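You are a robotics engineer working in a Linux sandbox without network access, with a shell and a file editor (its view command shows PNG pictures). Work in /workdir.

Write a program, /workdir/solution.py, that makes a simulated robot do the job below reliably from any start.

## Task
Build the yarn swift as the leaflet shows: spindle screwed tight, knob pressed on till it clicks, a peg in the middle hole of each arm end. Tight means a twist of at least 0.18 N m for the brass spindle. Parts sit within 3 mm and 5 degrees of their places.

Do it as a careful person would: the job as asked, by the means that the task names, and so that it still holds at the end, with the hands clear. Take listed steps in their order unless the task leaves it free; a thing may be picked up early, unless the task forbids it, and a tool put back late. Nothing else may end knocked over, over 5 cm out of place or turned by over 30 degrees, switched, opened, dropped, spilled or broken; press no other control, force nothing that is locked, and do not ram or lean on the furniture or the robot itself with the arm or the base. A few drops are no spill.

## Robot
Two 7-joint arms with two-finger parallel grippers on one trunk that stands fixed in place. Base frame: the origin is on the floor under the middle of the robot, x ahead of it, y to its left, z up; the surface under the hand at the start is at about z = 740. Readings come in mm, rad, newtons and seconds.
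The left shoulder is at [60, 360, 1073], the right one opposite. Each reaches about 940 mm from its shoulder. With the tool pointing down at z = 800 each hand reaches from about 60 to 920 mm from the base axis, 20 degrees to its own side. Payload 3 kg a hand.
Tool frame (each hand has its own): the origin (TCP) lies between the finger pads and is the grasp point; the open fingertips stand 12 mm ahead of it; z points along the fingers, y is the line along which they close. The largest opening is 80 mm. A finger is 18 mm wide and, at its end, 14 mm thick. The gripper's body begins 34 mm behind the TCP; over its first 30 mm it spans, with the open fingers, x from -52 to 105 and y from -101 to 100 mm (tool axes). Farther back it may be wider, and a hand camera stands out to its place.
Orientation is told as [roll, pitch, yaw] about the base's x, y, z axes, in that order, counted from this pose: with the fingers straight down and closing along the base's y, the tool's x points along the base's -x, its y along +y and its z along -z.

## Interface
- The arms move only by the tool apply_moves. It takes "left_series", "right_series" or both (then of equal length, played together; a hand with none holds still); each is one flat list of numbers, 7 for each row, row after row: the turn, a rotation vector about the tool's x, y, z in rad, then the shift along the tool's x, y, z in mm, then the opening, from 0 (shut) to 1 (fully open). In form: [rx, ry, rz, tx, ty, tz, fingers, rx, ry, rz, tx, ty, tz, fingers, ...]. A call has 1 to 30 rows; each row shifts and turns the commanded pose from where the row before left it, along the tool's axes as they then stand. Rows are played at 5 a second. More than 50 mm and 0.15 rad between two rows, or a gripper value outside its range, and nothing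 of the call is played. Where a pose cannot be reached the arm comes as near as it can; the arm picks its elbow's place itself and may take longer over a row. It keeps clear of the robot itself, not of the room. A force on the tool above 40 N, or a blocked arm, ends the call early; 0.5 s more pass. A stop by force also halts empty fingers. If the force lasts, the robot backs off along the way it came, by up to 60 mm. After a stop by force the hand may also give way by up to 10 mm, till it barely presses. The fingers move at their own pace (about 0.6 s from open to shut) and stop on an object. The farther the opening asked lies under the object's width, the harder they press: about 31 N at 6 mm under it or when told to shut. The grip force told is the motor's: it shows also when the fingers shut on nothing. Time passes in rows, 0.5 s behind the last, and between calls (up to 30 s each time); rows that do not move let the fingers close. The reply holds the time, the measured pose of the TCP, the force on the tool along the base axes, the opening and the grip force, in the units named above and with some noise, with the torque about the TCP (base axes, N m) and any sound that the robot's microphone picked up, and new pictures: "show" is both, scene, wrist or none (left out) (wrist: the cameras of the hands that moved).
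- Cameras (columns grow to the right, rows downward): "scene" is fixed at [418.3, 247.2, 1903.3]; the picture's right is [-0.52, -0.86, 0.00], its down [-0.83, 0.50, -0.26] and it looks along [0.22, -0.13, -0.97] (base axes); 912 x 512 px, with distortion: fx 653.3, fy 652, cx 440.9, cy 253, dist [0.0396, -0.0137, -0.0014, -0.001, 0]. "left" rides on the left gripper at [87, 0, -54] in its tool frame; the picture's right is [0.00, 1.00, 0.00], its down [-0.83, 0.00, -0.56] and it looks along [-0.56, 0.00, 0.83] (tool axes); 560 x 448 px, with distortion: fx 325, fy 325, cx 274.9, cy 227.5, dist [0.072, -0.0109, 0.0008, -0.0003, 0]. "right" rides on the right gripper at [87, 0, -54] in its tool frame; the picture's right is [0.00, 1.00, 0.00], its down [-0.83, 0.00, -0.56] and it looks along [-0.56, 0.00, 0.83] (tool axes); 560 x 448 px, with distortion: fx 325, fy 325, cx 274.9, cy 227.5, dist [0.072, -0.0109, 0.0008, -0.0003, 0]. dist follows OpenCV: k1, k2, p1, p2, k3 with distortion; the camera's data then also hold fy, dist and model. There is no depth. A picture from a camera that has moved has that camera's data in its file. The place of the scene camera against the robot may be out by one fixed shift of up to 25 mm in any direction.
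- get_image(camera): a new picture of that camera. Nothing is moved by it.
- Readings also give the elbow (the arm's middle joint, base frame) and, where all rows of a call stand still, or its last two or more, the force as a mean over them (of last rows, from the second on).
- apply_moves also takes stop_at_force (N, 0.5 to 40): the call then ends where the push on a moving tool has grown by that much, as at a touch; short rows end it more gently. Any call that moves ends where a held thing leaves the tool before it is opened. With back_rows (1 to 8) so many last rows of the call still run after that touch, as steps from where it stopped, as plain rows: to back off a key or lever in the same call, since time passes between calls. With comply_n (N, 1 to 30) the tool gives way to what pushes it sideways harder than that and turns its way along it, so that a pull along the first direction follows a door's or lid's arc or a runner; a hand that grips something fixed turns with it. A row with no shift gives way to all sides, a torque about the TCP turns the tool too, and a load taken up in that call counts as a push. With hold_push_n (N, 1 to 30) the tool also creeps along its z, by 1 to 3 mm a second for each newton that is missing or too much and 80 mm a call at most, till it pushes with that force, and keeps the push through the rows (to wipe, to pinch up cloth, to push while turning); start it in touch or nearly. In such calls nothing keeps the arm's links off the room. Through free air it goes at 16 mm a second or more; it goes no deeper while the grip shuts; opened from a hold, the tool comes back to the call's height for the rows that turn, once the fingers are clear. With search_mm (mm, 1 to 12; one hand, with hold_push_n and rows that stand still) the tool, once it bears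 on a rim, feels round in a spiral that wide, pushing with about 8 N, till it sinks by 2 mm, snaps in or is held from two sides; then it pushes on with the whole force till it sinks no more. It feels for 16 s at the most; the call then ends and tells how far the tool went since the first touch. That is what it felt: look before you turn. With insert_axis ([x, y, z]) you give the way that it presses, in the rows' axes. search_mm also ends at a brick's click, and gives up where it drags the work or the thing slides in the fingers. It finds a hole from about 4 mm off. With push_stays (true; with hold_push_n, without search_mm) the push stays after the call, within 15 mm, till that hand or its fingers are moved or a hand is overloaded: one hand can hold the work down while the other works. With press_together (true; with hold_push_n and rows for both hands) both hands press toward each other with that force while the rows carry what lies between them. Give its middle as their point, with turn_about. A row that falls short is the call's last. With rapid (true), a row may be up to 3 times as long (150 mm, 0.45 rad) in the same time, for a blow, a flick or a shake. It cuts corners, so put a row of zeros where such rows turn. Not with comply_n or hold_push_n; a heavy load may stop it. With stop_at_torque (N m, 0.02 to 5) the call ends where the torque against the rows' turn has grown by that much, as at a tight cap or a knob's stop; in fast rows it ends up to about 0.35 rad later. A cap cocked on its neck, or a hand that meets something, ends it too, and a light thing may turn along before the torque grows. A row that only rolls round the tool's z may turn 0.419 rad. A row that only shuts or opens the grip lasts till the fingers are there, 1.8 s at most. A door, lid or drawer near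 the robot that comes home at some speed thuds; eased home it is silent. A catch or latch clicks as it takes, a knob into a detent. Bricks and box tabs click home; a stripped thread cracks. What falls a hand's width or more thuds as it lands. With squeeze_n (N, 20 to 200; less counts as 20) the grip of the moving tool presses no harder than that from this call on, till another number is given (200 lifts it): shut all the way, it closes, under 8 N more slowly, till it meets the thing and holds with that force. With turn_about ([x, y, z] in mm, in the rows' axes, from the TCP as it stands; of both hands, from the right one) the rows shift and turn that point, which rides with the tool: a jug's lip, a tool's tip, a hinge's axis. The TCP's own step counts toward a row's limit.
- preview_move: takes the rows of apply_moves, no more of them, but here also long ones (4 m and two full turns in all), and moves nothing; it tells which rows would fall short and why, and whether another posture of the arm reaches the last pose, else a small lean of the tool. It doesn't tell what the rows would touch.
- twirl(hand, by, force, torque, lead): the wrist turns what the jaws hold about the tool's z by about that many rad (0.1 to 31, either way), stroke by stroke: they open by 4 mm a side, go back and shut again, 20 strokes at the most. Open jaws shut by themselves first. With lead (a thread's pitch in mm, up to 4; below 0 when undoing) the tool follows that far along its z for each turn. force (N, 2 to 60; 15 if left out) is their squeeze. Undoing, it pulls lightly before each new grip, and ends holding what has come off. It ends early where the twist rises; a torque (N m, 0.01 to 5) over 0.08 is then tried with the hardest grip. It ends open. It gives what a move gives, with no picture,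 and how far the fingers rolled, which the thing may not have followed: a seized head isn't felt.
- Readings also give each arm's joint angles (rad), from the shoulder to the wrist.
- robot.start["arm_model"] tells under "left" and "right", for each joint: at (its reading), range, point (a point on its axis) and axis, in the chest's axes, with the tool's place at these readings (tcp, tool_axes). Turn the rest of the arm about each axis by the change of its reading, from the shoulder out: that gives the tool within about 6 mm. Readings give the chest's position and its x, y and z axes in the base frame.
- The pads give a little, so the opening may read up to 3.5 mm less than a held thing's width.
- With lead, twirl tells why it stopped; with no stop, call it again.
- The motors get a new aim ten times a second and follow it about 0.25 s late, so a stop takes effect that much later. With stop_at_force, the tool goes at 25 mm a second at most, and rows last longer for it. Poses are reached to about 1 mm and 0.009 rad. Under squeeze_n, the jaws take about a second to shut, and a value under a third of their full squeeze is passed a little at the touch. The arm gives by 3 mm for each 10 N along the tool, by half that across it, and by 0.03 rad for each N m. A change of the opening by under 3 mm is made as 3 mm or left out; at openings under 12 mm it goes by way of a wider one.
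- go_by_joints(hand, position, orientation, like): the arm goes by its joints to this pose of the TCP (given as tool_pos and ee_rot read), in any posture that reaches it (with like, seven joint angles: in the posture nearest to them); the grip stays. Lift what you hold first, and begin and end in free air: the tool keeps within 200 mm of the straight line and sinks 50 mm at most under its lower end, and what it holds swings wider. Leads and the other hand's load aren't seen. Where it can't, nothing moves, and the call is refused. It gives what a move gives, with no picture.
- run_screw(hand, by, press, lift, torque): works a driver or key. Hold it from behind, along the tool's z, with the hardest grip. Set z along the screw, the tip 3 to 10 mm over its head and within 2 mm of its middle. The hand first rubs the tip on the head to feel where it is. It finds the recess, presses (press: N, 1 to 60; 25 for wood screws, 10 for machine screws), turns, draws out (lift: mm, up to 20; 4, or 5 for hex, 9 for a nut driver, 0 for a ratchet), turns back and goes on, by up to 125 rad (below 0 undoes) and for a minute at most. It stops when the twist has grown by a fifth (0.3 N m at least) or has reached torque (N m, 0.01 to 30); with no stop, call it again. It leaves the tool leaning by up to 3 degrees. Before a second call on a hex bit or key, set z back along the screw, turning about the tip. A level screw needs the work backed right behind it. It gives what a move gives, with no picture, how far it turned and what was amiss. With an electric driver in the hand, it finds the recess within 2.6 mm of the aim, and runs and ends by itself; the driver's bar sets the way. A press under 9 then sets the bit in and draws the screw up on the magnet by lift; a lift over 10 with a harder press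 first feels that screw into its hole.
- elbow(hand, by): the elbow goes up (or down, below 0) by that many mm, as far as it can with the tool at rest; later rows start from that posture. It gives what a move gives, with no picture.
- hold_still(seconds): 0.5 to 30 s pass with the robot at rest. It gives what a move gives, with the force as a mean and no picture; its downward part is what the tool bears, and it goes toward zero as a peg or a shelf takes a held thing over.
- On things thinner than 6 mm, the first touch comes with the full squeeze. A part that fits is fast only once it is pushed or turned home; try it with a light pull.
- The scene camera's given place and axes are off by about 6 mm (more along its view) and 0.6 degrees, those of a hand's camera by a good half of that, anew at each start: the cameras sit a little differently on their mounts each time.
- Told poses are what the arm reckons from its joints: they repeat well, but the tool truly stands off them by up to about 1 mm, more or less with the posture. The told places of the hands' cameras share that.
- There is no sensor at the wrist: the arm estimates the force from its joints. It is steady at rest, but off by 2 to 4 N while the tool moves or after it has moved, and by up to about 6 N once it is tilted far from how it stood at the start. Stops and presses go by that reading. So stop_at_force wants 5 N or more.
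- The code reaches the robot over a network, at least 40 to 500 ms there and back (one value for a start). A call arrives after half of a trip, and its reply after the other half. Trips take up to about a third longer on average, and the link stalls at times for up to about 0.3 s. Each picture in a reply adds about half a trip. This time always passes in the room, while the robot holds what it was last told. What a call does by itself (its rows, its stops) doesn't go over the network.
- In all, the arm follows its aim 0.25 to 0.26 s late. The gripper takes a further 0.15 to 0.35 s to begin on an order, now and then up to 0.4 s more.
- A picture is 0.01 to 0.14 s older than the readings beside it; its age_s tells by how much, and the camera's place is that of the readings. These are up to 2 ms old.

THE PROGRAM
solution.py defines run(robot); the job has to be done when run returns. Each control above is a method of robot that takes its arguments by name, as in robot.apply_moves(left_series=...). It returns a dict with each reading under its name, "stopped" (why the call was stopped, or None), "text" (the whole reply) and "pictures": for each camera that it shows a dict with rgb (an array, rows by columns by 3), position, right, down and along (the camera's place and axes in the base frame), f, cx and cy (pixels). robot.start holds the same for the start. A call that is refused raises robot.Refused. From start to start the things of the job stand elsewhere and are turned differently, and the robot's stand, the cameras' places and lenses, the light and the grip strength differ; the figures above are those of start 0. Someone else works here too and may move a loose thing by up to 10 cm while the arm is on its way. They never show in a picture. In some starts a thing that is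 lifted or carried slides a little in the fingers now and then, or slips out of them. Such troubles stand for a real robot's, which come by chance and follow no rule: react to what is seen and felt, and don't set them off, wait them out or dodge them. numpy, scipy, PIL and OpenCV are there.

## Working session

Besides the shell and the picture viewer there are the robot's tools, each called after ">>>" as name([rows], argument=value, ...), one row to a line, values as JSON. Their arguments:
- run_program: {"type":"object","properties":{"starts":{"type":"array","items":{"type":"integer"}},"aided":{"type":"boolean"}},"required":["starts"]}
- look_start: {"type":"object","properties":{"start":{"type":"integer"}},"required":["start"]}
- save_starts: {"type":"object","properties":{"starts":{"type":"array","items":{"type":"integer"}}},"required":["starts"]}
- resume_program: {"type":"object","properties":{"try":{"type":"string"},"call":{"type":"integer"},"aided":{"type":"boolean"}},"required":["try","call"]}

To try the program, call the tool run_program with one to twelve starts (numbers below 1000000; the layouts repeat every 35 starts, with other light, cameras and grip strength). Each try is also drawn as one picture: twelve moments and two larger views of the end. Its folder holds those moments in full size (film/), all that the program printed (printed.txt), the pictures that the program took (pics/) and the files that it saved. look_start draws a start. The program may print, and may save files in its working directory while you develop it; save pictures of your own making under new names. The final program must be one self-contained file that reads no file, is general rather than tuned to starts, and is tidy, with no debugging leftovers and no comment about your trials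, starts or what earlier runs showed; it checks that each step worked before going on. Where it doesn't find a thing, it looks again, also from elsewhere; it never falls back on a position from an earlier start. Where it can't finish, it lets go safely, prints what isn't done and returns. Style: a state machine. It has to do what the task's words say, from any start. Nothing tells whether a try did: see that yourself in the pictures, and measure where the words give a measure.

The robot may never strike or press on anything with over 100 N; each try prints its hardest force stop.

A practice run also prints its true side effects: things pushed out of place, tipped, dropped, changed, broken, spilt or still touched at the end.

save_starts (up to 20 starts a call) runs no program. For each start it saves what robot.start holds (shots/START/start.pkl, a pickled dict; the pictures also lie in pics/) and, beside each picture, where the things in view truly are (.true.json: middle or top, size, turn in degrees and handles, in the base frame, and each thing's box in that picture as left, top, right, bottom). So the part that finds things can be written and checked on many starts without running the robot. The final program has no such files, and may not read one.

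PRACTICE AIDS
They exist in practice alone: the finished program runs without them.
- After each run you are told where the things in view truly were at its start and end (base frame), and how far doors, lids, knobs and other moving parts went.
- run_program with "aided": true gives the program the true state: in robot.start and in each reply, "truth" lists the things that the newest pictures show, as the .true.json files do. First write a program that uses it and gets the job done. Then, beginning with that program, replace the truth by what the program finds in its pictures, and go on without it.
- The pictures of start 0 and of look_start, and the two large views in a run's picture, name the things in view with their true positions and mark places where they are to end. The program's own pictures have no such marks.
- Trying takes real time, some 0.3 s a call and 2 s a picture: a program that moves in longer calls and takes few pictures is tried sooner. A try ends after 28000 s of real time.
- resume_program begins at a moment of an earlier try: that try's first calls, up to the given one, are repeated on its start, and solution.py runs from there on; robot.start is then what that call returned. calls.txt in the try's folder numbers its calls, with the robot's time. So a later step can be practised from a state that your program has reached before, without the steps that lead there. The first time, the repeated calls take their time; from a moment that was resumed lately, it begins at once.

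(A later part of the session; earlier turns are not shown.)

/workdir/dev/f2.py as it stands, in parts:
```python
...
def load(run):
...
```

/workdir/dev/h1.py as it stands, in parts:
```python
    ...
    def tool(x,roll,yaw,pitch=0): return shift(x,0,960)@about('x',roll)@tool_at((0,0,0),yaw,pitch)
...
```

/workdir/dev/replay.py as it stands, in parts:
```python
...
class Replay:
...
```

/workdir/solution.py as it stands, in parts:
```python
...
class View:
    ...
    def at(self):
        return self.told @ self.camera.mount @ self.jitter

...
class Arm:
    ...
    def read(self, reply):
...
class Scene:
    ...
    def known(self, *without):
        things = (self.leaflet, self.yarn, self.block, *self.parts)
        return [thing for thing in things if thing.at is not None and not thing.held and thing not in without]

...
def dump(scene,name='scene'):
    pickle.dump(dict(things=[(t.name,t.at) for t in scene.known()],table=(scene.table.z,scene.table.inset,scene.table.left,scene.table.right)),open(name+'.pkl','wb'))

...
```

```bash
cd /workdir/dev; rm /tmp/ih_*; cat > c1.py <<'EOF'
# collects the in-hand views of a recorded try
import sys,replay as R,pickle,numpy as np,os,glob,re
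run=sys.argv[1]; D=[]
d='/workdir/runs/'+run; w='/tmp/rp_'+run; os.makedirs(w,exist_ok=True); os.chdir(w)
L=open(d+'/log.txt').read().split('\n'); i=[k for k,l in enumerate(L) if l.startswith('== on_screw') or 'out of reach' in l][0]
upto=int([l for l in L[:i] if l.startswith('#')][-1].split()[0][1:])
ns={'__name__':'sol'}; exec(compile(open(d+'/solution.py').read(),'sol','exec'),ns); ns['overlay']=ns['print']=lambda *a:None
tl=ns['Scene'].track_load; last={}
def f(s,arm,view):
    if last.get('g') is not arm.hold: last.update(g=arm.hold,a=arm.in_hand.copy(),k=ns['SPY'].n)
    D.append(dict(n=ns['SPY'].n,grip=last['k'],name=arm.load.name,tool=arm.tool.copy(),anchor=last['a'],width=arm.width,rgb=view.rgb.astype('uint8'),told=view.told,focal=view.focal,centre=view.centre,lens=view.lens,mount=view.camera.mount,tint=view.camera.table_tint,known=[(t.name,t.at.copy()) for t in s.known()],gw=arm.hold.grasp.width))
    r=tl(s,arm,view); D[-1]['used']=arm.in_hand.copy(); return r
ns['Scene'].track_load=f
try: ns['run'](R.Replay(d,upto))
except R.End: pass
finally: pickle.dump(D,open('/tmp/ih_'+run+'.pkl','wb')); print(run,len(D))
EOF
export OMP_NUM_THREADS=1; (ls ../runs | grep "^038"; ls ../runs | grep "^037" | grep -v "162\|164"; echo 032_start111; echo 032_start123; echo 032_start136; echo 032_start130) | xargs -P2 -n1 python c1.py 2>&1 | tr '\n' ';'
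```

```text
038_start143 8;038_start144 8;038_start145 8;038_start147 22;038_start148 9;038_start149 8;038_start150 8;038_start162 10;038_start164 9;038_start168 10;038_start170 15;038_start172 11;037_start141 10;037_start142 2;037_start146 10;037_start151 0;037_start156 8;037_start159 10;037_start160 17;037_start163 10;037_start169 9;037_start166 17;032_start111 2;032_start123 8;032_start136 10;032_start130 8;
```

```bash
cd /workdir; ls; wc -l src/*.py; cat mk; ls runs | tail -30
```

```text
dev
mk
pics
runs
shots
solution.py
src
start0
survey
   108 src/00_head.py
   158 src/10_shapes.py
   126 src/15_parts.py
   323 src/20_vision.py
   163 src/25_finding.py
   102 src/30_reach.py
   171 src/35_plan.py
   157 src/40_arm.py
   254 src/50_scene.py
   204 src/60_work.py
   342 src/70_job.py
  2108 total
#!/bin/bash
# usage: ./mk [dev files...]
cd /workdir; cat src/[0-9]*.py > solution.py
for f in "$@"; do cat dev/$f.py >> solution.py; done
python -m py_compile solution.py && rm -rf __pycache__
032_start138
032_start139
033_start111
034_start111
035_start111
036_start111
037_start141
037_start142
037_start146
037_start151
037_start156
037_start159
037_start160
037_start162
037_start163
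037_start164
037_start166
037_start169
038_start143
038_start144
038_start145
038_start147
038_start148
038_start149
038_start150
038_start162
038_start164
038_start168
038_start170
038_start172
```

```bash
cd /workdir; cat src/00_head.py src/10_shapes.py src/15_parts.py
```

```text
"""Builds the yarn swift: two crossed feet, brass spindle, two crossed arms, knob, four pegs.

The hand cameras calibrate themselves on the parts and find each part by fitting its shape to
the edges in the pictures.  A state machine takes the leaflet's steps in order, checks each one
and repeats what failed.  Units are mm, rad and N; a pose is a 4 x 4 matrix in the base frame.
"""
import contextlib
import copy
import itertools
import math
import re
from collections import Counter, namedtuple
from enum import Enum, auto
from functools import cached_property

import cv2
import numpy as np
from numpy.linalg import inv as inverse
from scipy.optimize import linprog
from scipy.spatial import ConvexHull, cKDTree
from scipy.spatial.transform import Rotation

PI = math.pi
UP = np.array([0.0, 0.0, 1.0])
HANDS = ("left", "right")


class Trouble(Exception):
    """A step did not work."""


class Lost(Trouble):
    """A thing was looked for everywhere and not seen."""


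# ---------------------------------------------------------------- poses

def pose(point=(0, 0, 0), turn=(0, 0, 0)):
    out = np.eye(4)
    out[:3, :3] = cv2.Rodrigues(np.array(turn, float))[0]
    out[:3, 3] = point
    return out


def shift(x=0.0, y=0.0, z=0.0):
    out = np.eye(4)
    out[:3, 3] = x, y, z
    return out


def about(axis, angle):
    return pose(turn=np.eye(3)["xyz".index(axis)] * angle)


def flat(x, y, z, yaw=0.0):
    return pose((x, y, z), (0, 0, yaw))


def carry(frame, points):
    return np.asarray(points, float) @ frame[:3, :3].T + frame[:3, 3]


def turn_of(frame):
    return Rotation.from_matrix(frame[:3, :3]).as_rotvec()


def yaw_of(frame):
    return math.atan2(frame[1, 0], frame[0, 0])


def tilt_of(frame):
    return math.acos(np.clip(frame[2, 2], -1, 1))


def wrap(angle, period=2 * PI):
    return (angle + period / 2) % period - period / 2


def unit(vectors):
    vectors = np.asarray(vectors, float)
    return vectors / np.maximum(np.linalg.norm(vectors, axis=-1, keepdims=True), 1e-9)


def apart(a, b):
    """Distance and angle between two poses."""
    step = inverse(a) @ b
    return np.linalg.norm(step[:3, 3]), np.linalg.norm(turn_of(step))


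DOWN = about("y", PI)


def tool_at(point, yaw=0.0, pitch=0.0):
    """Fingers down, camera looking toward yaw; a positive pitch swings the fingertips back."""
    return flat(*point, yaw) @ about("y", pitch) @ DOWN


def way_up(tools):
    """The steepest direction that runs along the pads."""
    return unit(UP - tools[..., 2:3, 1] * tools[..., :3, 1])


def raised(tools, height=70.0):
    """Tool poses drawn back upward along their pads; by default to where the hand hovers."""
    out = np.array(tools)
    out[..., :3, 3] += height * way_up(out)
    return out


# ---------------------------------------------------------------- shapes

# Tint of each stuff against the table: log red/green, log green/blue, log brightness.
TABLE, BEECH, WALNUT, RED, BRASS, STEEL, RUBBER, PLASTIC, PAPER, YARN, BORE = range(11)
METALS = (BRASS, STEEL)
TINTS = np.array([[0, 0, 0], [0.27, 0.42, 0.15], [0.45, 0.5, -0.7], [0.8, 0.7, -0.4],
                  [0.25, 0.7, 0.2], [0.05, 0.1, 0.1], [0.08, 0.08, -1.2], [0.08, 0.08, 0.3],
                  [0.12, 0.12, 0.45], [-0.6, 0.05, -0.1], [0.3, 0.4, -2.5]])


class Solid:
    """A convex piece of a shape."""

    def __init__(self, corners, stuff):
        self.corners = np.array(corners, float)
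        self.stuff = stuff
        hull = ConvexHull(self.corners)
        self.planes = np.unique(hull.equations.round(6), axis=0)
        self.triangles = self.corners[hull.simplices]
        self.middle = self.corners.mean(0)
        self.radius = np.linalg.norm(self.corners - self.middle, axis=1).max()


def box(xs, ys, zs, stuff):
    return Solid(list(itertools.product(xs, ys, zs)), stuff)


def circle(count):
    angles = (np.arange(count) + 0.5) * 2 * PI / count
    return np.c_[np.cos(angles), np.sin(angles), np.zeros(count)]


class Shape:
    """Convex solids, and points along the edges that a picture may show.

    An edge point is a row: place, direction, the normals of its two faces, stuff inside and
    stuff outside.  The last is -1 unless the edge is a mark on a face, like a hole's rim.
    """

    def __init__(self, stuff, solids=()):
        self.stuff, self.solids = stuff, list(solids)
        self.edges = np.zeros((0, 14))
        self.flanks = np.zeros((0, 5))
        self.spins, self.rests, self.grasps, self.far_grasps = np.eye(4)[None], [], [], []
        self.play = np.zeros(6)

    @cached_property
    def corners(self):
        return np.vstack([solid.corners for solid in self.solids])

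    @cached_property
    def core(self):
        """Points well inside the shape."""
        return np.vstack([solid.middle + share * (solid.corners - solid.middle)
                          for solid in self.solids for share in (0.3, 0.6)])

    @cached_property
    def skin(self):
        """Points all over the shape's surface."""
        spacing = 20 if self.stuff in (PAPER, PLASTIC) else 6
        points = [self.corners]
        for triangle in np.vstack([solid.triangles for solid in self.solids]):
            count = int(np.linalg.norm(triangle - triangle[[1, 2, 0]], axis=1).max() / spacing * 1.5) + 1
            shares = [(i, j, count - i - j) for i in range(count + 1) for j in range(count + 1 - i)]
            points.append(np.array(shares) @ triangle / count)
        points = np.vstack(points)
        return points[np.unique(np.round(points / spacing), axis=0, return_index=True)[1]]

    def add_edge(self, places, directions, first, second, inside, outside=-1):
        rows = np.zeros((len(places), 14))
        rows[:, :3], rows[:, 3:6], rows[:, 6:9], rows[:, 9:12] = places, directions, first, second
        rows[:, 12:] = inside, outside
        self.edges = np.vstack([self.edges, rows])

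    def add_line(self, a, b, first, second, stuff, spacing=4.0):
        a, b = np.array(a, float), np.array(b, float)
        count = int(np.clip(np.linalg.norm(b - a) / spacing + 0.37, 3, 40))
        share = (np.arange(count)[:, None] + 0.75) / (count + 0.5)
        self.add_edge(a + share * (b - a), unit(b - a), first, second, stuff)

    def add_prism(self, outline, width, stuff):
        """Edges of an outline in x and z, counterclockwise, drawn out along y."""
        corners = np.array([(x, 0, z) for x, z in outline], float)
        sides = np.roll(corners, -1, 0) - corners
        normals = unit(np.c_[sides[:, 2], sides[:, 1], -sides[:, 0]])
        half = np.array([0, width / 2, 0])
        for i, corner in enumerate(corners):
            if sides[i - 1] @ normals[i] > 1e-6:
                self.add_line(corner - half, corner + half, normals[i - 1], normals[i], stuff, 2.0)
            if np.linalg.norm(sides[i]) > 4:
                for side in (half, -half):
                    self.add_line(corner + side, corner + sides[i] + side, normals[i], unit(side), stuff)

    def add_mark(self, middle, radius, facing, inside, outside):
        ring = circle(20)
        self.add_edge(np.array(middle) + radius * ring, np.cross(UP, ring), facing * UP, ring,
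                      inside, outside)

    def add_turned(self, profile, stuff):
        """A body of revolution about z; the profile lists radius and height from below."""
        corners = np.array([(0, profile[0][1]), *profile, (0, profile[-1][1])], float)
        sides = np.diff(corners, axis=0)
        normals = unit(np.c_[sides[:, 1], -sides[:, 0]])
        for i in range(1, len(corners) - 1):
            (radius, z), (next_radius, next_z) = corners[i], corners[i + 1]
            if sides[i - 1] @ normals[i] > 1e-6:
                ring = circle(32 if radius > 7 else 14)
                faces = [n[0] * ring + n[1] * UP for n in normals[i - 1:i + 1]]
                self.add_edge(radius * ring + z * UP, np.cross(UP, ring), *faces, stuff)
            if next_z > z:
                ring = circle(12)
                self.solids.append(Solid(np.r_[radius * ring + z * UP, next_radius * ring + next_z * UP], stuff))
                count = int((next_z - z) / 2 + 0.87)
                for share in (np.arange(count) + 0.5) / count:
                    self.flanks = np.vstack([self.flanks, [*(corners[i] + share * sides[i]), *normals[i], stuff]])

    def outline(self, eye):
        """The edge points that bound the shape, or mark it, as seen from eye."""
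        edges = self.edges
        sight = unit(eye - edges[:, :3])
        first, second = (sight * edges[:, 6:9]).sum(1), (sight * edges[:, 9:12]).sum(1)
        found = [edges[np.where(edges[:, 13] >= 0, first > 0.3, first * second < 0)]]
        radius, z, out, up, stuff = self.flanks.T
        cosine = (out * radius - up * (eye[2] - z)) / (out * max(math.hypot(*eye[:2]), 1e-6))
        seen = abs(cosine) < 0.95
        radius, z, out, up, stuff = self.flanks[seen].T
        for side in (1, -1):
            angle = math.atan2(eye[1], eye[0]) + side * np.arccos(cosine[seen])
            c, s = np.cos(angle), np.sin(angle)
            normal = np.c_[out * c, out * s, up]
            found.append(np.c_[radius * c, radius * s, z, -up * c, -up * s, out,
                               normal, normal, stuff, np.full(len(z), -1)])
        return np.vstack(found)

    def depth_along(self, eye, rays):
        """How far each unit ray runs until it meets the shape, and the stuff there."""
        depth, stuff = np.full(len(rays), np.inf), np.zeros(len(rays), int)
        for solid in self.solids:
            offset = solid.middle - eye
            near = np.flatnonzero(offset @ offset - np.maximum(rays @ offset, 0) ** 2 < solid.radius ** 2)
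            if len(near):
                rate = rays[near] @ solid.planes[:, :3].T + 1e-12
                meet = -(solid.planes[:, :3] @ eye + solid.planes[:, 3]) / rate
                enter = np.where(rate < 0, meet, 0).max(1)
                hit = (enter < np.where(rate > 0, meet, np.inf).min(1)) & (enter < depth[near])
                depth[near[hit]], stuff[near[hit]] = enter[hit], solid.stuff
        return depth, stuff

    def gap_to(self, points, within=np.inf):
        """A lower bound of each point's distance from the shape, capped at within."""
        gap = np.full(len(points), within, float)
        for solid in self.solids:
            near = np.flatnonzero(((points - solid.middle) ** 2).sum(1) < (solid.radius + within) ** 2)
            if len(near):
                beyond = (points[near] @ solid.planes[:, :3].T + solid.planes[:, 3]).max(1)
                gap[near] = np.minimum(gap[near], beyond)
        return gap

# ---------------------------------------------------------------- the parts

# A way to lie on the table: pose, size of the part that a top view shows, yaws worth a try.
Rest = namedtuple("Rest", "at length width height yaws")


class Grasp:
    """The tool's pose on a part; only a firm grasp may fit the part.

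    A grasp of an overturned bar comes from so many quarter turns round the bar's length.
    """

    def __init__(self, tool, width, cost, firm, quarters=0):
        self.tool, self.width, self.cost, self.firm, self.quarters = tool, width, cost, firm, quarters


def spins(count):
    return np.array([about("z", 2 * PI * i / count) for i in range(count)])


class Bar(Shape):
    """A bar with a half-lap notch; its origin is the middle of its underside as it is fitted."""

    def __init__(self, length, width, height, notch_up, stuff, holes):
        end, lap, half = length / 2, width / 2 + 0.6, height / 2
        sides = (-width / 2, width / 2)
        super().__init__(stuff, [box((-end, -lap), sides, (0, height), stuff), box((lap, end), sides, (0, height), stuff),
                                 box((-lap, lap), sides, (0, half) if notch_up else (half, height), stuff)])
        outline = [(-end, 0), (end, 0), (end, height), (lap, height), (lap, half), (-lap, half),
                   (-lap, height), (-end, height)]
        self.add_prism(outline if notch_up else [(-x, height - z) for x, z in outline], width, stuff)
        for x, radius in holes:
            self.add_mark((x, 0, half if notch_up and x == 0 else height), radius, 1, BORE, stuff)
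        self.spins = spins(2)
        self.play = (0.4, 0.4, 0, 0, 0, 0.03)
        for quarters in (0, 1, 2, -1):
            across, up = (height, width) if quarters % 2 else (width, height)
            lying = shift(z=up / 2) @ about("x", quarters * PI / 2) @ shift(z=-half)
            self.rests.append(Rest(lying, length, across, up, 1))
            offsets = [*np.arange(lap + 13, end - 10, 18)] + [0] * (quarters == 0)
            for offset, lean in itertools.product(offsets, np.radians((0, 12, -12, 24, -24, 36, -36))):
                tips = 12 * math.cos(lean) + 9.5 * abs(math.sin(lean))
                for x in {offset, -offset}:
                    tool = inverse(lying) @ tool_at((x, 0, tips + 2.5), 0, lean)
                    cost = abs(offset - lap - 13) / 10 + (x < 0) * 0.5 + 7 * abs(lean)
                    self.grasps.append(Grasp(tool, across, cost, offset < lap + 35 and not quarters, quarters))
        self.far_grasps = self.grasps


class Turned(Shape):
    """A body of revolution about z."""

    def __init__(self, stuff, *sections):
        super().__init__(stuff)
        for profile, own_stuff in sections:
            self.add_turned(profile, own_stuff)
        self.spins = spins(24)
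        self.play = (0.4, 0.4, 0.3, 0.01, 0.01, 0)

    def add_grasps(self, z, width, cost, firm, leans, back=0.0):
        """Grasps across the axis at height z; each lean is from the axis, in degrees, with its cost."""
        for lean, extra in leans.items():
            for angle in {lean, -lean}:
                tool = tool_at((0, 0, z), 0, math.radians(angle)) @ shift(z=-back)
                self.grasps.append(Grasp(tool, width, cost + extra, firm))

    def add_far_grasps(self, z, width, leans, back):
        """Grasps with the very fingertips, at finely spaced leans."""
        self.far_grasps += [Grasp(tool_at((0, 0, z), 0, math.radians(angle)) @ shift(z=-back), width, 5, False)
                            for lean in leans for angle in {lean, -lean}]


LYING = about("y", PI / 2)
END_FOR_END = shift(z=32) @ about("x", PI)

LOWER_FOOT = Bar(220, 40, 20, True, WALNUT, [])
LOWER_FOOT.add_mark((0, 0, 10), 8.1, 1, BRASS, WALNUT)
LOWER_FOOT.add_mark((0, 0, 10), 4, 1, BORE, BRASS)
UPPER_FOOT = Bar(220, 40, 20, False, WALNUT, [(0, 4.7)])
ARM_HOLES = [(0, 4.4)] + [(side * x, 5.3) for side in (1, -1) for x in (85, 110, 135)]
LOWER_ARM = Bar(310, 32, 18, True, BEECH, ARM_HOLES)
UPPER_ARM = Bar(310, 32, 18, False, BEECH, ARM_HOLES)

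SPINDLE = Turned(BRASS, ([(3.8, -15.5), (3.8, 0)], STEEL),
                 ([(15.7, 0), (15.7, 4), (14, 4), (14, 28), (15.7, 28), (15.7, 32)], BRASS),
                 ([(3.9, 32), (3.9, 61.7), (3.0, 62.5)], STEEL))
SPINDLE.add_mark((0, 0, 62.5), 3.0, 1, STEEL, STEEL)
SPINDLE.play = (0.3, 0.3, 0.3, 0, 0, 0)
SPINDLE.rests = [Rest(shift(-16, 0, 15.7) @ LYING, 32, 31, 31, 8)]
SPINDLE.add_grasps(48, 7.8, 0, True, {0: 0, 15: 1, 30: 1, 45: 1, 60: 1, 75: 1}, back=3)
SPINDLE.add_grasps(52, 7.8, 3, False, {45: 1, 60: 1, 90: 0, 105: 1, 120: 2}, back=6)
SPINDLE.add_grasps(16, 28, 0, False, {90: 0})
SPINDLE.add_grasps(16, 31.4, 2, False, {45: 2, 60: 1, 75: 0, 105: 0, 120: 1, 135: 2}, back=4)
SPINDLE.grasps += [Grasp(shift(z=16) @ about("x", side * PI / 2) @ shift(z=-back), 32, cost, False)
                   for side in (1, -1) for back, cost in ((18, 2), (21.5, 6))]
SPINDLE.far_grasps = SPINDLE.grasps[-4:]
SPINDLE.add_far_grasps(16, 31.4, range(50, 131, 5), back=6)
SPINDLE.add_far_grasps(55, 7.8, range(50, 91, 5), back=7)
SPINDLE.add_far_grasps(-12, 7.6, range(90, 131, 5), back=7)

KNOB = Turned(RED, ([(11.2, 0), (11.2, 9.4), (12.5, 9.4), (14.1, 20.8), (8.9, 28.5)], RED))
KNOB.rests = [Rest(np.eye(4), 26, 26, 28, 1), Rest(shift(-14, 0, 11.1) @ about("y", 1.43), 28, 26, 26, 8),
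              Rest(shift(-12, 0, 23.3) @ about("y", 2.165), 28, 26, 30, 8), Rest(shift(z=28.5) @ about("y", PI), 26, 26, 28, 1)]
KNOB.add_grasps(17, 28, 0, True, {0: 0})
KNOB.add_grasps(18, 28, 0, True, {15: 2, 30: 5, 45: 8, 60: 9, 75: 10}, back=3)
KNOB.add_grasps(19, 28, 3, False, {45: 3, 90: 2, 105: 2, 120: 2, 135: 3, 150: 1, 165: 1}, back=7)
KNOB.add_far_grasps(19.5, 28, range(5, 180, 5), back=7)

PEG = Turned(RED, ([(4.85, -16), (4.85, 0), (9, 0), (9, 19), (7, 30), (7, 64), (10, 78.5), (5.8, 84.3)], RED))
PEG.rests = [Rest(shift(-40, 0, 9) @ about("y", 1.557), 88, 17, 18, 2)]
PEG.add_grasps(57, 14, 0, True, {0: 0, 15: 2, 30: 4, 45: 6})
PEG.add_grasps(47, 14, 5, True, {60: 1, 75: 0, 90: 1}, back=8)

BLOCK = Shape(BEECH, [box((-100, 100), (-60, 60), (0, 24), BEECH)])
BLOCK.add_prism([(-100, 0), (100, 0), (100, 24), (-100, 24)], 120, BEECH)
BLOCK.add_mark((75, 35, 24), 5.75, 1, BORE, BEECH)
BLOCK.rests = [Rest(np.eye(4), 200, 120, 24, 2)]
SPINDLE_SLOT = shift(75, 35, 24)
PEG_SLOTS = [shift(x, y, 24) for x, y in ((-75, 35), (-40, -35), (-5, 35), (30, -35))]

LEAFLET_SIDE = [(0, 0), (200, 0), (140, 300)]
LEAFLET = Shape(PAPER, [Solid([(x, y, z) for x, z in LEAFLET_SIDE for y in (-210, 210)], PAPER)])
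LEAFLET.add_prism(LEAFLET_SIDE, 420, PAPER)
LEAFLET.edges = LEAFLET.edges[LEAFLET.edges[:, 0] < LEAFLET.edges[:, 2] * 140 / 300 + 1]
YARN_BALL = Turned(YARN, ([(40, 0), (53, 20), (53, 60), (40, 82)], YARN))
```

```bash
cd /workdir; cat src/20_vision.py src/25_finding.py
```

```text
# ---------------------------------------------------------------- pictures

class Thing:
    """A shape at a pose, which is None while it is not found; on is the thing that it sits in."""

    def __init__(self, name, shape, at=None):
        self.name, self.shape, self.at, self.on = name, shape, at, None
        self.last_seen, self.held = np.array([700.0, 0.0, 740.0]), False

    def lose(self):
        if self.at is not None:
            self.last_seen = self.at[:3, 3]
        self.at, self.on, self.held = None, None, False


def finger(side):
    shank = ((8, -7), (16, -7), (27, -26), (10, -26), (10, -36), (27, -36))
    return Shape(PLASTIC, [box((-9.5, 9.5), (0, side * 9), (-7, 12), RUBBER),
                           box((-9.5, 9.5), (side * 9, side * 14.5), (-7, 12), PLASTIC),
                           Solid([(x, side * y, z) for x in (-11, 11) for y, z in shank], PLASTIC)])


FINGERS = {side: finger(side) for side in (1, -1)}


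def fingers_at(tool, width):
    return [Thing("finger", shape, tool @ shift(y=side * width / 2)) for side, shape in FINGERS.items()]


class Camera:
    """What is learnt about a hand camera: how it sits on its mount, and the table's tint."""

    def __init__(self):
        self.mount = np.eye(4)
        self.table_tint = np.zeros(3, np.float32)

    def learn_tint(self, views):
        """The table is the coolest of the colours that fill much of the pictures."""
        tints = np.vstack([view.raw_tint()[:view.height * 2 // 3:3, ::3].reshape(-1, 3) for view in views if view.camera is self])
        warmth = tints[:, 0] + tints[:, 1]
        self.table_tint = np.median(tints[warmth < np.percentile(warmth, 20) + 0.1], axis=0)


class View:
    """One picture, with the place of its camera; hand lists the fingers and what they held."""

    def __init__(self, picture, camera, hand):
        self.camera, self.hand = camera, hand
        self.rgb = picture["rgb"].astype(np.float32)
        self.height, self.width = self.rgb.shape[:2]
        self.focal = np.array([picture["f"], picture.get("fy", picture["f"])])
        self.centre = np.array([picture["cx"], picture["cy"]])
        self.lens = np.array(picture.get("dist", np.zeros(5)), float)
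        axes = np.array([picture["right"], picture["down"], picture["along"]]).T
        self.told = pose(picture["position"], Rotation.from_matrix(axes).as_rotvec())
        self.jitter = np.eye(4)

    def raw_tint(self):
        logs = np.log(cv2.GaussianBlur(self.rgb, (0, 0), 0.7) + 8)
        return np.dstack([logs[..., 0] - logs[..., 1], logs[..., 1] - logs[..., 2], logs.mean(2)])

    @cached_property
    def tint(self):
        """Each pixel's tint against that of the bare table."""
        tint = self.raw_tint() - self.camera.table_tint
        bare = abs(tint[..., :2]).max(2) < 0.06
        if bare.mean() > 0.05:
            tint[..., 2] -= np.median(tint[..., 2][bare])
        return tint

    @property
    def at(self):
        return self.told @ self.camera.mount @ self.jitter

    def imagined(self, told, hand):
        """The same camera at another place, to work out what it would show."""
        other = copy.copy(self)
        other.told, other.hand, other.jitter = told, hand, np.eye(4)
        return other

    def pixels(self, points):
        """Pixels of base-frame points; those out of the lens's range land far outside."""
        seen = carry(inverse(self.at), points)
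        x, y = seen[..., 0] / np.maximum(seen[..., 2], 1), seen[..., 1] / np.maximum(seen[..., 2], 1)
        k1, k2, p1, p2, k3 = self.lens
        r2 = np.minimum(x * x + y * y, 1.6)
        gain = 1 + r2 * (k1 + r2 * (k2 + r2 * k3))
        bent = np.stack([x * gain + 2 * p1 * x * y + p2 * (r2 + 2 * x * x),
                         y * gain + 2 * p2 * x * y + p1 * (r2 + 2 * y * y)], -1)
        return np.where(seen[..., 2:] > 1, np.clip(bent, -9, 9), 9) * self.focal + self.centre

    def rays(self, pixels):
        matrix = np.array([[self.focal[0], 0, self.centre[0]], [0, self.focal[1], self.centre[1]], [0, 0, 1]])
        plain = cv2.undistortPoints(np.array(pixels, float).reshape(-1, 1, 2), matrix, self.lens)[:, 0]
        return unit(np.c_[plain, np.ones(len(plain))] @ self.at[:3, :3].T)

    def on_level(self, pixels, z):
        rays, eye = self.rays(pixels), self.at[:3, 3]
        return eye + rays * ((z - eye[2]) / np.minimum(rays[:, 2], -1e-3))[:, None]

    def shows(self, pixels, margin=0):
        return ((pixels > margin) & (pixels < np.array([self.width, self.height]) - 1 - margin)).all(-1)

    def first_met(self, rays, things):
        """Depth and stuff of the nearest thing along each ray."""
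        depth, stuff = np.full(len(rays), np.inf), np.full(len(rays), TABLE)
        for thing in (*things, *self.hand):
            back = inverse(thing.at)
            own_depth, own_stuff = thing.shape.depth_along(carry(back, self.at[:3, 3]), rays @ back[:3, :3].T)
            nearer = own_depth < depth
            depth[nearer], stuff[nearer] = own_depth[nearer], own_stuff[nearer]
        return depth, stuff

    def sees(self, points, things):
        lines = points - self.at[:3, 3]
        return self.shows(self.pixels(points), 10) & (self.first_met(unit(lines), things)[0] > np.linalg.norm(lines, axis=1))

    def cover(self, things):
        """A mask of the pixels that the things and the fingers hide, with a small rim."""
        pixels = np.stack(np.meshgrid(np.arange(1.5, self.width, 4), np.arange(1.5, self.height, 4)), -1)
        hidden = np.isfinite(self.first_met(self.rays(pixels), things)[0]).reshape(pixels.shape[:2])
        hidden = cv2.resize(hidden.astype(np.uint8), (self.width, self.height), interpolation=cv2.INTER_NEAREST)
        return cv2.dilate(hidden, np.ones((7, 7), np.uint8)) > 0

    def likeness(self, stuff):
        """From -1 to 1, how much each pixel looks like the stuff."""
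        red, yellow, shade = np.moveaxis(self.tint, 2, 0)
        warmth, redness = red + yellow, red - 0.75 * yellow
        if stuff == TABLE:
            return np.clip((0.15 - abs(warmth)) / 0.05, -1, 1)
        if stuff == YARN:
            return np.clip((-0.25 - red) / 0.1, -1, 1)
        if stuff == PAPER:
            return np.clip(np.minimum(warmth - 0.11, 0.45 - warmth) / 0.05, -1, 1)
        own = {BEECH: (shade + 0.5) / 0.2, WALNUT: (-0.2 - shade) / 0.2,
               RED: (redness - 0.05) / 0.1, BRASS: (-0.05 - redness) / 0.1}[stuff]
        if stuff == BRASS:  # bridges the highlight
            own = cv2.morphologyEx(np.where(warmth > 0.22, own, -1), cv2.MORPH_CLOSE, np.ones((15, 15), np.uint8))
        return np.minimum(np.clip((warmth - 0.22) / 0.1, -1, 1), np.clip(own, -0.4, 1))


def sample(image, pixels):
    pixels = np.asarray(pixels, np.float32)
    return cv2.remap(image, pixels[..., 0], pixels[..., 1], cv2.INTER_LINEAR, borderMode=cv2.BORDER_REPLICATE)


class Edges:
    """The edge points of one thing that one view should show, and where within reach it has them."""

    def __init__(self, view, thing, scene, reach=0):
        self.view, self.thing = view, thing
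        rows = thing.shape.outline(carry(inverse(thing.at), view.at[:3, 3]))
        places = carry(thing.at, rows[:, :3])
        pixels = view.pixels(places)
        keep = view.shows(pixels, reach + 4)
        rows, places, pixels = rows[keep], places[keep], pixels[keep]
        along = unit(view.pixels(carry(thing.at, rows[:, :3] + 0.1 * rows[:, 3:6])) - pixels)
        outward = np.where(rows[:, 13:] >= 0, rows[:, 9:12], rows[:, 6:9] + rows[:, 9:12])
        outward = view.pixels(carry(thing.at, rows[:, :3] + 0.1 * outward)) - pixels
        across = along[:, ::-1] * (1, -1)
        across *= np.where((across * outward).sum(1, keepdims=True) < 0, -1, 1)
        inside, outside = rows[:, 12].astype(int), rows[:, 13].astype(int)
        keep = np.zeros(len(rows), bool)
        if len(rows):
            probes = pixels + across * np.array([0, -2.5, 1.5, 4])[:, None, None]
            depth, stuff = view.first_met(view.rays(probes), scene)
            depth, stuff = depth.reshape(4, -1), stuff.reshape(4, -1)
            distance = np.linalg.norm(places - view.at[:3, 3], axis=1)
            bounding = (stuff[1] == inside) & (stuff[2] == stuff[3]) & (stuff[2] != inside) & (depth[2] > distance - 8)
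            keep = (depth[0] > distance - 2) & np.where(outside >= 0, abs(depth - distance).max(0) < 10, bounding)
            outside = np.where(outside >= 0, outside, stuff[2])
        self.shaded = (thing.at[2, :3] @ rows[keep, 6:9].T < -0.9) | (thing.at[2, :3] @ rows[keep, 9:12].T < -0.9)
        self.local, self.across = rows[keep, :3], across[keep]
        self.pixels, self.found = pixels[keep], np.zeros(keep.sum(), bool)
        if keep.any() and reach:
            self.search(along[keep], inside[keep], outside[keep], reach)

    def search(self, along, inside, outside, reach):
        """Takes the step of the expected tint across each edge point, then centres on it."""
        offsets = np.arange(-reach - 1.5, reach + 1.51, 0.5)
        tints = self.across_edge(self.view.tint, self.pixels, offsets, along) * (1, 1, 0.3)
        steps = tints[:, 6:] - tints[:, :-6]
        expected = (TINTS[outside] - TINTS[inside]) * (1, 1, 0.3)
        size = np.linalg.norm(expected, axis=1)
        strength = (steps * unit(expected)[:, None]).sum(2)
        shiny = (np.isin(inside, METALS) | np.isin(outside, METALS)) & (size < 0.7)
        strength[shiny] = np.maximum(strength[shiny], 0.8 * np.linalg.norm(steps[shiny], axis=2))
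        offsets = offsets[3:-3]
        best = (strength * np.exp(-0.4 * (offsets / reach) ** 2)).argmax(1)
        self.found = strength[np.arange(len(best)), best] > np.where(inside == BORE, 0.04, np.maximum(0.13 * size, 0.05))
        self.found &= (best > 0) & (best < len(offsets) - 1)
        self.pixels = self.pixels + self.across * offsets[best, None]
        offsets = np.arange(-2, 2.01, 0.5)
        for _ in range(2):
            colours = self.across_edge(self.view.rgb, self.pixels, offsets, along)
            change, beyond = colours[:, -1:] - colours[:, :1], unit(colours[:, -1:])
            change -= (self.shaded & (inside != WALNUT))[:, None, None] * beyond * (change * beyond).sum(2, keepdims=True)
            slopes = (np.diff(colours, axis=1) * unit(change)).sum(2)
            weights = np.maximum(slopes, 0) ** 2 + 1e-9
            self.pixels = self.pixels + self.across * (weights @ (offsets[1:] - 0.25) / weights.sum(1))[:, None]

    def across_edge(self, image, pixels, offsets, along):
        line = pixels[:, None] + self.across[:, None] * offsets[:, None]
        return sum(sample(image, line + side * along[:, None]) for side in (-0.8, 0, 0.8)) / 3

    def misses(self):
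        return ((self.pixels - self.view.pixels(carry(self.thing.at, self.local))) * self.across).sum(1)

    def agreeing(self):
        distances = np.linalg.norm(carry(self.thing.at, self.local) - self.view.at[:3, 3], axis=1)
        tolerance = np.clip(0.6 * self.view.focal[0] / distances, 1, 2)
        return self.found & (abs(self.misses()) < tolerance + self.shaded)

    def slopes(self, frame):
        """How each point moves across its edge when it is shifted and turned in frame's axes."""
        camera = self.view.at
        places = carry(self.thing.at, self.local)
        seen = carry(inverse(camera), places)
        pull = self.across * self.view.focal / seen[:, 2:]
        pull = np.c_[pull, -(pull * seen[:, :2]).sum(1) / seen[:, 2]] @ camera[:3, :3].T @ frame[:3, :3]
        return np.c_[pull, np.cross(carry(inverse(frame), places), pull)]


class Freedom:
    """Lets a fit shift and turn things together in the axes of a frame, each way by its spread."""

    def __init__(self, things, spread, frame):
        self.things, self.spread, self.frame = things, np.array(spread, float), frame
        self.moved = np.zeros(6)

    def slopes(self, edges):
        return edges.slopes(self.frame) if edges.thing in self.things else None

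    def move(self, step):
        motion = self.frame @ pose(step[:3], step[3:]) @ inverse(self.frame)
        for thing in self.things:
            thing.at = motion @ thing.at
        self.frame = shift(*self.frame[:3, :3] @ step[:3]) @ self.frame


class MountFreedom(Freedom):
    """Lets a fit change how a camera sits on its hand."""

    def __init__(self, camera):
        super().__init__((), (3, 3, 3, 0.01, 0.01, 0.01), None)
        self.camera = camera
        self.moved = np.r_[camera.mount[:3, 3], turn_of(camera.mount)]

    def slopes(self, edges):
        return -edges.slopes(edges.view.at) if edges.view.camera is self.camera else None

    def move(self, step):
        self.camera.mount = self.camera.mount @ pose(step[:3], step[3:])


class JitterFreedom(Freedom):
    """Lets a fit allow for the arm's own error at one picture."""

    def __init__(self, view):
        super().__init__((), (0.3, 0.3, 0.3, 0.0007, 0.0007, 0.0007), None)
        self.view = view
        self.moved = np.r_[view.jitter[:3, 3], turn_of(view.jitter)]

    def slopes(self, edges):
        return -edges.slopes(self.view.at) if edges.view is self.view else None

    def move(self, step):
        self.view.jitter = self.view.jitter @ pose(step[:3], step[3:])


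def sliding(*things):
    """The freedom of things that stand or lie on the table."""
    return Freedom(things, (30, 30, 0, 0, 0, 0.3), shift(*things[0].at[:3, 3]))


def fit(views, things, freedoms, scene, reaches=(8, 4, 2.5, 2)):
    """Moves what is free until the things' edges match the views; returns the last edges."""
    spread = np.concatenate([freedom.spread for freedom in freedoms])
    for reach in reaches:
        all_edges = [Edges(view, thing, scene, reach) for view in views for thing in things]
        all_edges = [edges for edges in all_edges if len(edges.found)]
        for tolerance in np.geomspace(reach, reach / 4, 4):
            normal = np.eye(len(spread))
            pull = -np.concatenate([freedom.moved for freedom in freedoms]) / np.maximum(spread, 1e-9) * (spread > 0)
            for edges in all_edges:
                blocks = [(i, freedom.slopes(edges)) for i, freedom in enumerate(freedoms)]
                blocks = [(i, slopes) for i, slopes in blocks if slopes is not None]
                if blocks:
                    columns = np.concatenate([np.arange(6) + 6 * i for i, _ in blocks])
                    slopes = np.hstack([slopes for _, slopes in blocks]) * spread[columns]
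                    misses = edges.misses()
                    weights = edges.found * np.where(edges.shaded, 0.2, 1) / (1 + (misses / tolerance) ** 2) ** 1.5
                    normal[np.ix_(columns, columns)] += slopes.T @ (slopes * weights[:, None])
                    pull[columns] += slopes.T @ (misses * weights)
            steps = (np.linalg.solve(normal, pull) * spread).reshape(-1, 6)
            for freedom, step in zip(freedoms, steps):
                freedom.move(step)
                freedom.moved = freedom.moved + step
    return all_edges


def agreement(all_edges, *things, within=np.inf):
    """The share of the things' expected edge points that the views bear out, and their number."""
    flags = [edges.agreeing()[abs(edges.local[:, 0]) < within] for edges in all_edges if edges.thing in things]
    count = sum(map(len, flags))
    return sum(flag.sum() for flag in flags) / (count + 5), count


def support(all_edges, frame=np.eye(4)):
    """The share of the edge points that bear a pose out, the way in frame's x and y where it is least."""
    expected, agreeing = 2 * np.eye(2), np.zeros((2, 2))
    for edges in all_edges:
        ways = unit(edges.slopes(frame)[:, :2])
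        expected += ways.T @ ways
        agreeing += ways.T @ (ways * edges.agreeing()[:, None])
    return np.linalg.eigvals(np.linalg.solve(expected, agreeing)).real.min()


def vagueness(all_edges, point):
    """How far off, per pixel of error, the edge points could leave a point that moves with them."""
    slopes = np.vstack([edges.slopes(shift(*point))[~edges.shaded][:, (0, 1, 5)] for edges in all_edges])
    return math.sqrt(np.linalg.eigvalsh(np.linalg.inv(slopes.T @ slopes + np.diag([0.01, 0.01, 100]))[:2, :2]).max())

# ---------------------------------------------------------------- finding things on the table

CELL = 3.0
PLAN = np.stack(np.meshgrid(np.arange(300, 1200, CELL), np.arange(-900, 900, CELL), [0.0], indexing="ij"), -1)[:, :, 0]


def plan_view(views, covers, stuff, level):
    """From -1 to 1, how much each cell of a level plane looks like the stuff; 0 where unseen."""
    total, count = np.zeros(PLAN.shape[:2], np.float32), np.zeros(PLAN.shape[:2], np.float32)
    for view, cover in zip(views, covers):
        pixels = cv2.resize(view.pixels(PLAN[2::5, 2::5] + level * UP), PLAN.shape[1::-1])
        seen = view.shows(pixels) & (sample(cover.astype(np.float32), pixels) < 0.5)
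        total += seen * sample(view.likeness(stuff), pixels)
        count += seen
    return total / (count + 0.3)


def peaks(evidence, length, width, count):
    """The best places (x, y, yaw) for a rectangle that is filled, and bare around."""
    reach = int((math.hypot(length, width) / 2 + 14) / CELL)
    x, y = np.mgrid[-reach:reach + 1, -reach:reach + 1] * CELL
    best, best_yaw = np.full(evidence.shape, -np.inf, np.float32), np.zeros(evidence.shape, np.float32)
    for yaw in np.linspace(0, PI, int(length / 7) if length > 1.3 * width else 1, endpoint=False):
        beyond = np.maximum(abs(x * math.cos(yaw) + y * math.sin(yaw)) - length / 2,
                            abs(y * math.cos(yaw) - x * math.sin(yaw)) - width / 2)
        inside, rim = beyond < 0, (beyond > 4) & (beyond < 14)
        filled, ringed = (cv2.filter2D(evidence, -1, mask / mask.sum(), borderType=cv2.BORDER_CONSTANT)
                          for mask in (inside, rim))
        score = np.minimum(filled - 0.6 * ringed, 4 * filled)
        best_yaw[score > best] = yaw
        best = np.maximum(best, score)
    found = []
    while len(found) < count and best.max() > 0.3:
        cell = np.unravel_index(best.argmax(), best.shape)
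        found.append((*PLAN[cell][:2], best_yaw[cell]))
        near = abs(carry(inverse(flat(*PLAN[cell], best_yaw[cell])), PLAN))
        best[(near[..., 0] < 0.7 * length) & (near[..., 1] < 0.7 * width)] = -1
    return found


class Table:
    """The table top: its height, and how far each cell lies inside its edge."""

    def __init__(self, z):
        self.z = z
        self.inset = np.zeros(PLAN.shape[:2], np.float32)
        self.left, self.right = 900.0, -900.0

    def trace(self, views):
        bare = plan_view(views, [view.cover(()) for view in views], TABLE, self.z) > 0.2
        bare = cv2.morphologyEx(bare.astype(np.uint8), cv2.MORPH_OPEN, np.ones((9, 9), np.uint8))
        outline = max(cv2.findContours(bare, cv2.RETR_EXTERNAL, cv2.CHAIN_APPROX_SIMPLE)[0], key=cv2.contourArea)
        top = cv2.fillConvexPoly(np.zeros_like(bare), cv2.convexHull(outline), 1)
        self.inset = cv2.distanceTransform(np.pad(top, 1), cv2.DIST_L2, 3)[1:-1, 1:-1] * CELL
        self.right, self.left = np.percentile(PLAN[top > 0][:, 1], (0.5, 99.5))

    def parking(self, side):
        """Where the hand of the left (1) or right (-1) side waits, with its upper arm upright."""
        return tool_at((450, np.clip(432 * side, self.right + 115, self.left - 115), self.z + 215))

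    def spots(self):
        """Points spread over the top."""
        spots = PLAN[60::70, 30::75].reshape(-1, 3) + self.z * UP
        return list(spots[self.inset_at(spots) > 0])

    def inset_at(self, points):
        cells = np.round((np.asarray(points)[..., :2] - PLAN[0, 0, :2]) / CELL).astype(int)
        cells = np.clip(cells, 0, np.array(self.inset.shape) - 1)
        return self.inset[cells[..., 0], cells[..., 1]]


def best_views(views, thing, scene, count):
    """The views that show the most of a thing's edges at the largest size."""
    sizes = [len(Edges(view, thing, [*scene, thing]).found) / np.linalg.norm(view.at[:3, 3] - thing.at[:3, 3])
             for view in views]
    return [views[i] for i in np.argsort(sizes)[::-1][:count] if sizes[i] > 0]


def filling(views, thing, scene):
    """From -1 to 1, how much the pixels inside a thing's outline look like its stuff."""
    values = [np.zeros(3)]
    for view in views:
        pixels = view.pixels(carry(thing.at, thing.shape.core))
        pixels = pixels[view.shows(pixels, 2)]
        if len(pixels):
            rays = view.rays(pixels)
            depth, stuff = view.first_met(rays, [thing])
            pixels = pixels[(stuff == thing.shape.stuff) & (depth < view.first_met(rays, scene)[0])]
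        if len(pixels):
            values.append(sample(view.likeness(thing.shape.stuff), pixels[None])[0])
    return np.concatenate(values).mean()


def try_pose(views, shape, at, scene, reaches=(8, 4, 2), leaning=False):
    """Fits a shape from a guessed pose; returns how well it matches, and the fitted pose."""
    trial = Thing("trial", shape, at)
    freedom = Freedom([trial], (30, 30, 5, 0.1, 0.1, 0.3), shift(*at[:3, 3])) if leaning else sliding(trial)
    all_edges = fit(views, [trial], [freedom], [*scene, trial], reaches)
    share = agreement(all_edges, trial)[0]
    if isinstance(shape, Bar):
        share *= 0.4 + 0.6 * agreement(all_edges, trial, within=22)[0]
    return share * np.clip(0.5 + filling(views, trial, scene), 0, 1), trial.at


def propped(shape, at, scene, table):
    """The pose in which a shape comes to rest on the things in its way; None where there are none."""
    points = np.vstack([carry(thing.at, thing.shape.skin) for thing in scene])
    if shape.gap_to(carry(inverse(at), points), 1).min() > -1.5:
        return None
    for _ in range(3):
        middle, corners = carry(at, shape.core.mean(0)), carry(at, shape.corners)
        far_below = middle - 1e4 * UP
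        underside = shape.depth_along(carry(inverse(at), far_below), unit(points - far_below) @ at[:3, :3])[0]
        lacking = np.linalg.norm(points - far_below, axis=1) - underside
        places = np.r_[points[lacking > -50], corners] - middle
        lacking = np.r_[lacking[lacking > -50], table.z - corners[:, 2]]
        lift, along_x, along_y = linprog((1, 0, 0), -np.c_[np.ones(len(places)), places[:, :2]], -lacking,
                                         bounds=((None, None), (-0.2, 0.2), (-0.2, 0.2))).x
        at = pose(middle + lift * UP, (along_y, -along_x, 0)) @ shift(*-middle) @ at
    return at


def search(views, shape, scene, table, rests, may_lean=False, level=0.0):
    """Looks for a shape anywhere on the table, or at a level above it; returns (score, pose), best first."""
    covers = [view.cover([thing for thing in scene if not level or thing.shape.stuff == shape.stuff]) for view in views]
    reaches = (16, 8, 4, 2) if isinstance(shape, Turned) else (8, 4, 2)
    matches = []
    for rest in rests:
        trust = 1.0 if rest is rests[0] else 0.85
        evidence = plan_view(views, covers, shape.stuff, table.z + level + rest.height / 2)
        for x, y, yaw in peaks(np.where(table.inset > 0, evidence, -0.5), rest.length, rest.width, 3):
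            guesses = [flat(x, y, table.z + level, yaw + 2 * PI * i / rest.yaws) @ rest.at for i in range(rest.yaws)]
            chosen = best_views(views, Thing("trial", shape, guesses[0]), scene, 4)
            for guess in guesses if chosen else ():
                score, at = try_pose(chosen, shape, guess, scene, reaches)
                matches.append((trust * score, at))
                at = propped(shape, at, scene, table) if may_lean else None
                if at is not None:
                    score, at = try_pose(chosen, shape, at, scene, (16, 8, 4, 2), True)
                    matches.append((0.9 * trust * score, at))
    return sorted(matches, key=lambda match: -match[0])


def pin_contrast(views, at, scene):
    """How clearly a rod shows where the outer half of the spindle's long pin would be."""
    contrasts, body = [], Thing("body", Shape(BRASS, [solid for solid in SPINDLE.solids if solid.stuff == BRASS]), at)
    for view in views:
        line = carry(at, np.outer(np.arange(50, 61, 1.0), UP))
        across = unit(np.cross(at[:3, 2], line[0] - view.at[:3, 3]))
        offsets = np.arange(-7, 7.1, 0.5)
        points = line[:, None] + offsets[:, None] * across
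        pixels = view.pixels(points)
        distance = np.linalg.norm(line[0] - view.at[:3, 3])
        if not view.shows(pixels, 2).all():
            continue
        rays = view.rays(pixels[::5, ::4])
        if (view.first_met(rays, scene)[0] > distance).all() and (view.first_met(rays, [body])[0] > 1e4).all():
            profile = np.median(sample(view.tint, pixels), axis=0)
            ends = profile[:4].mean(0), profile[-4:].mean(0)
            beyond = np.maximum(profile - np.maximum(*ends), np.minimum(*ends) - profile).clip(0)
            contrasts.append(np.linalg.norm(beyond[abs(offsets) < 3.5] * (3, 3, 1), axis=1).mean())
    return np.median(contrasts) if contrasts else None
```

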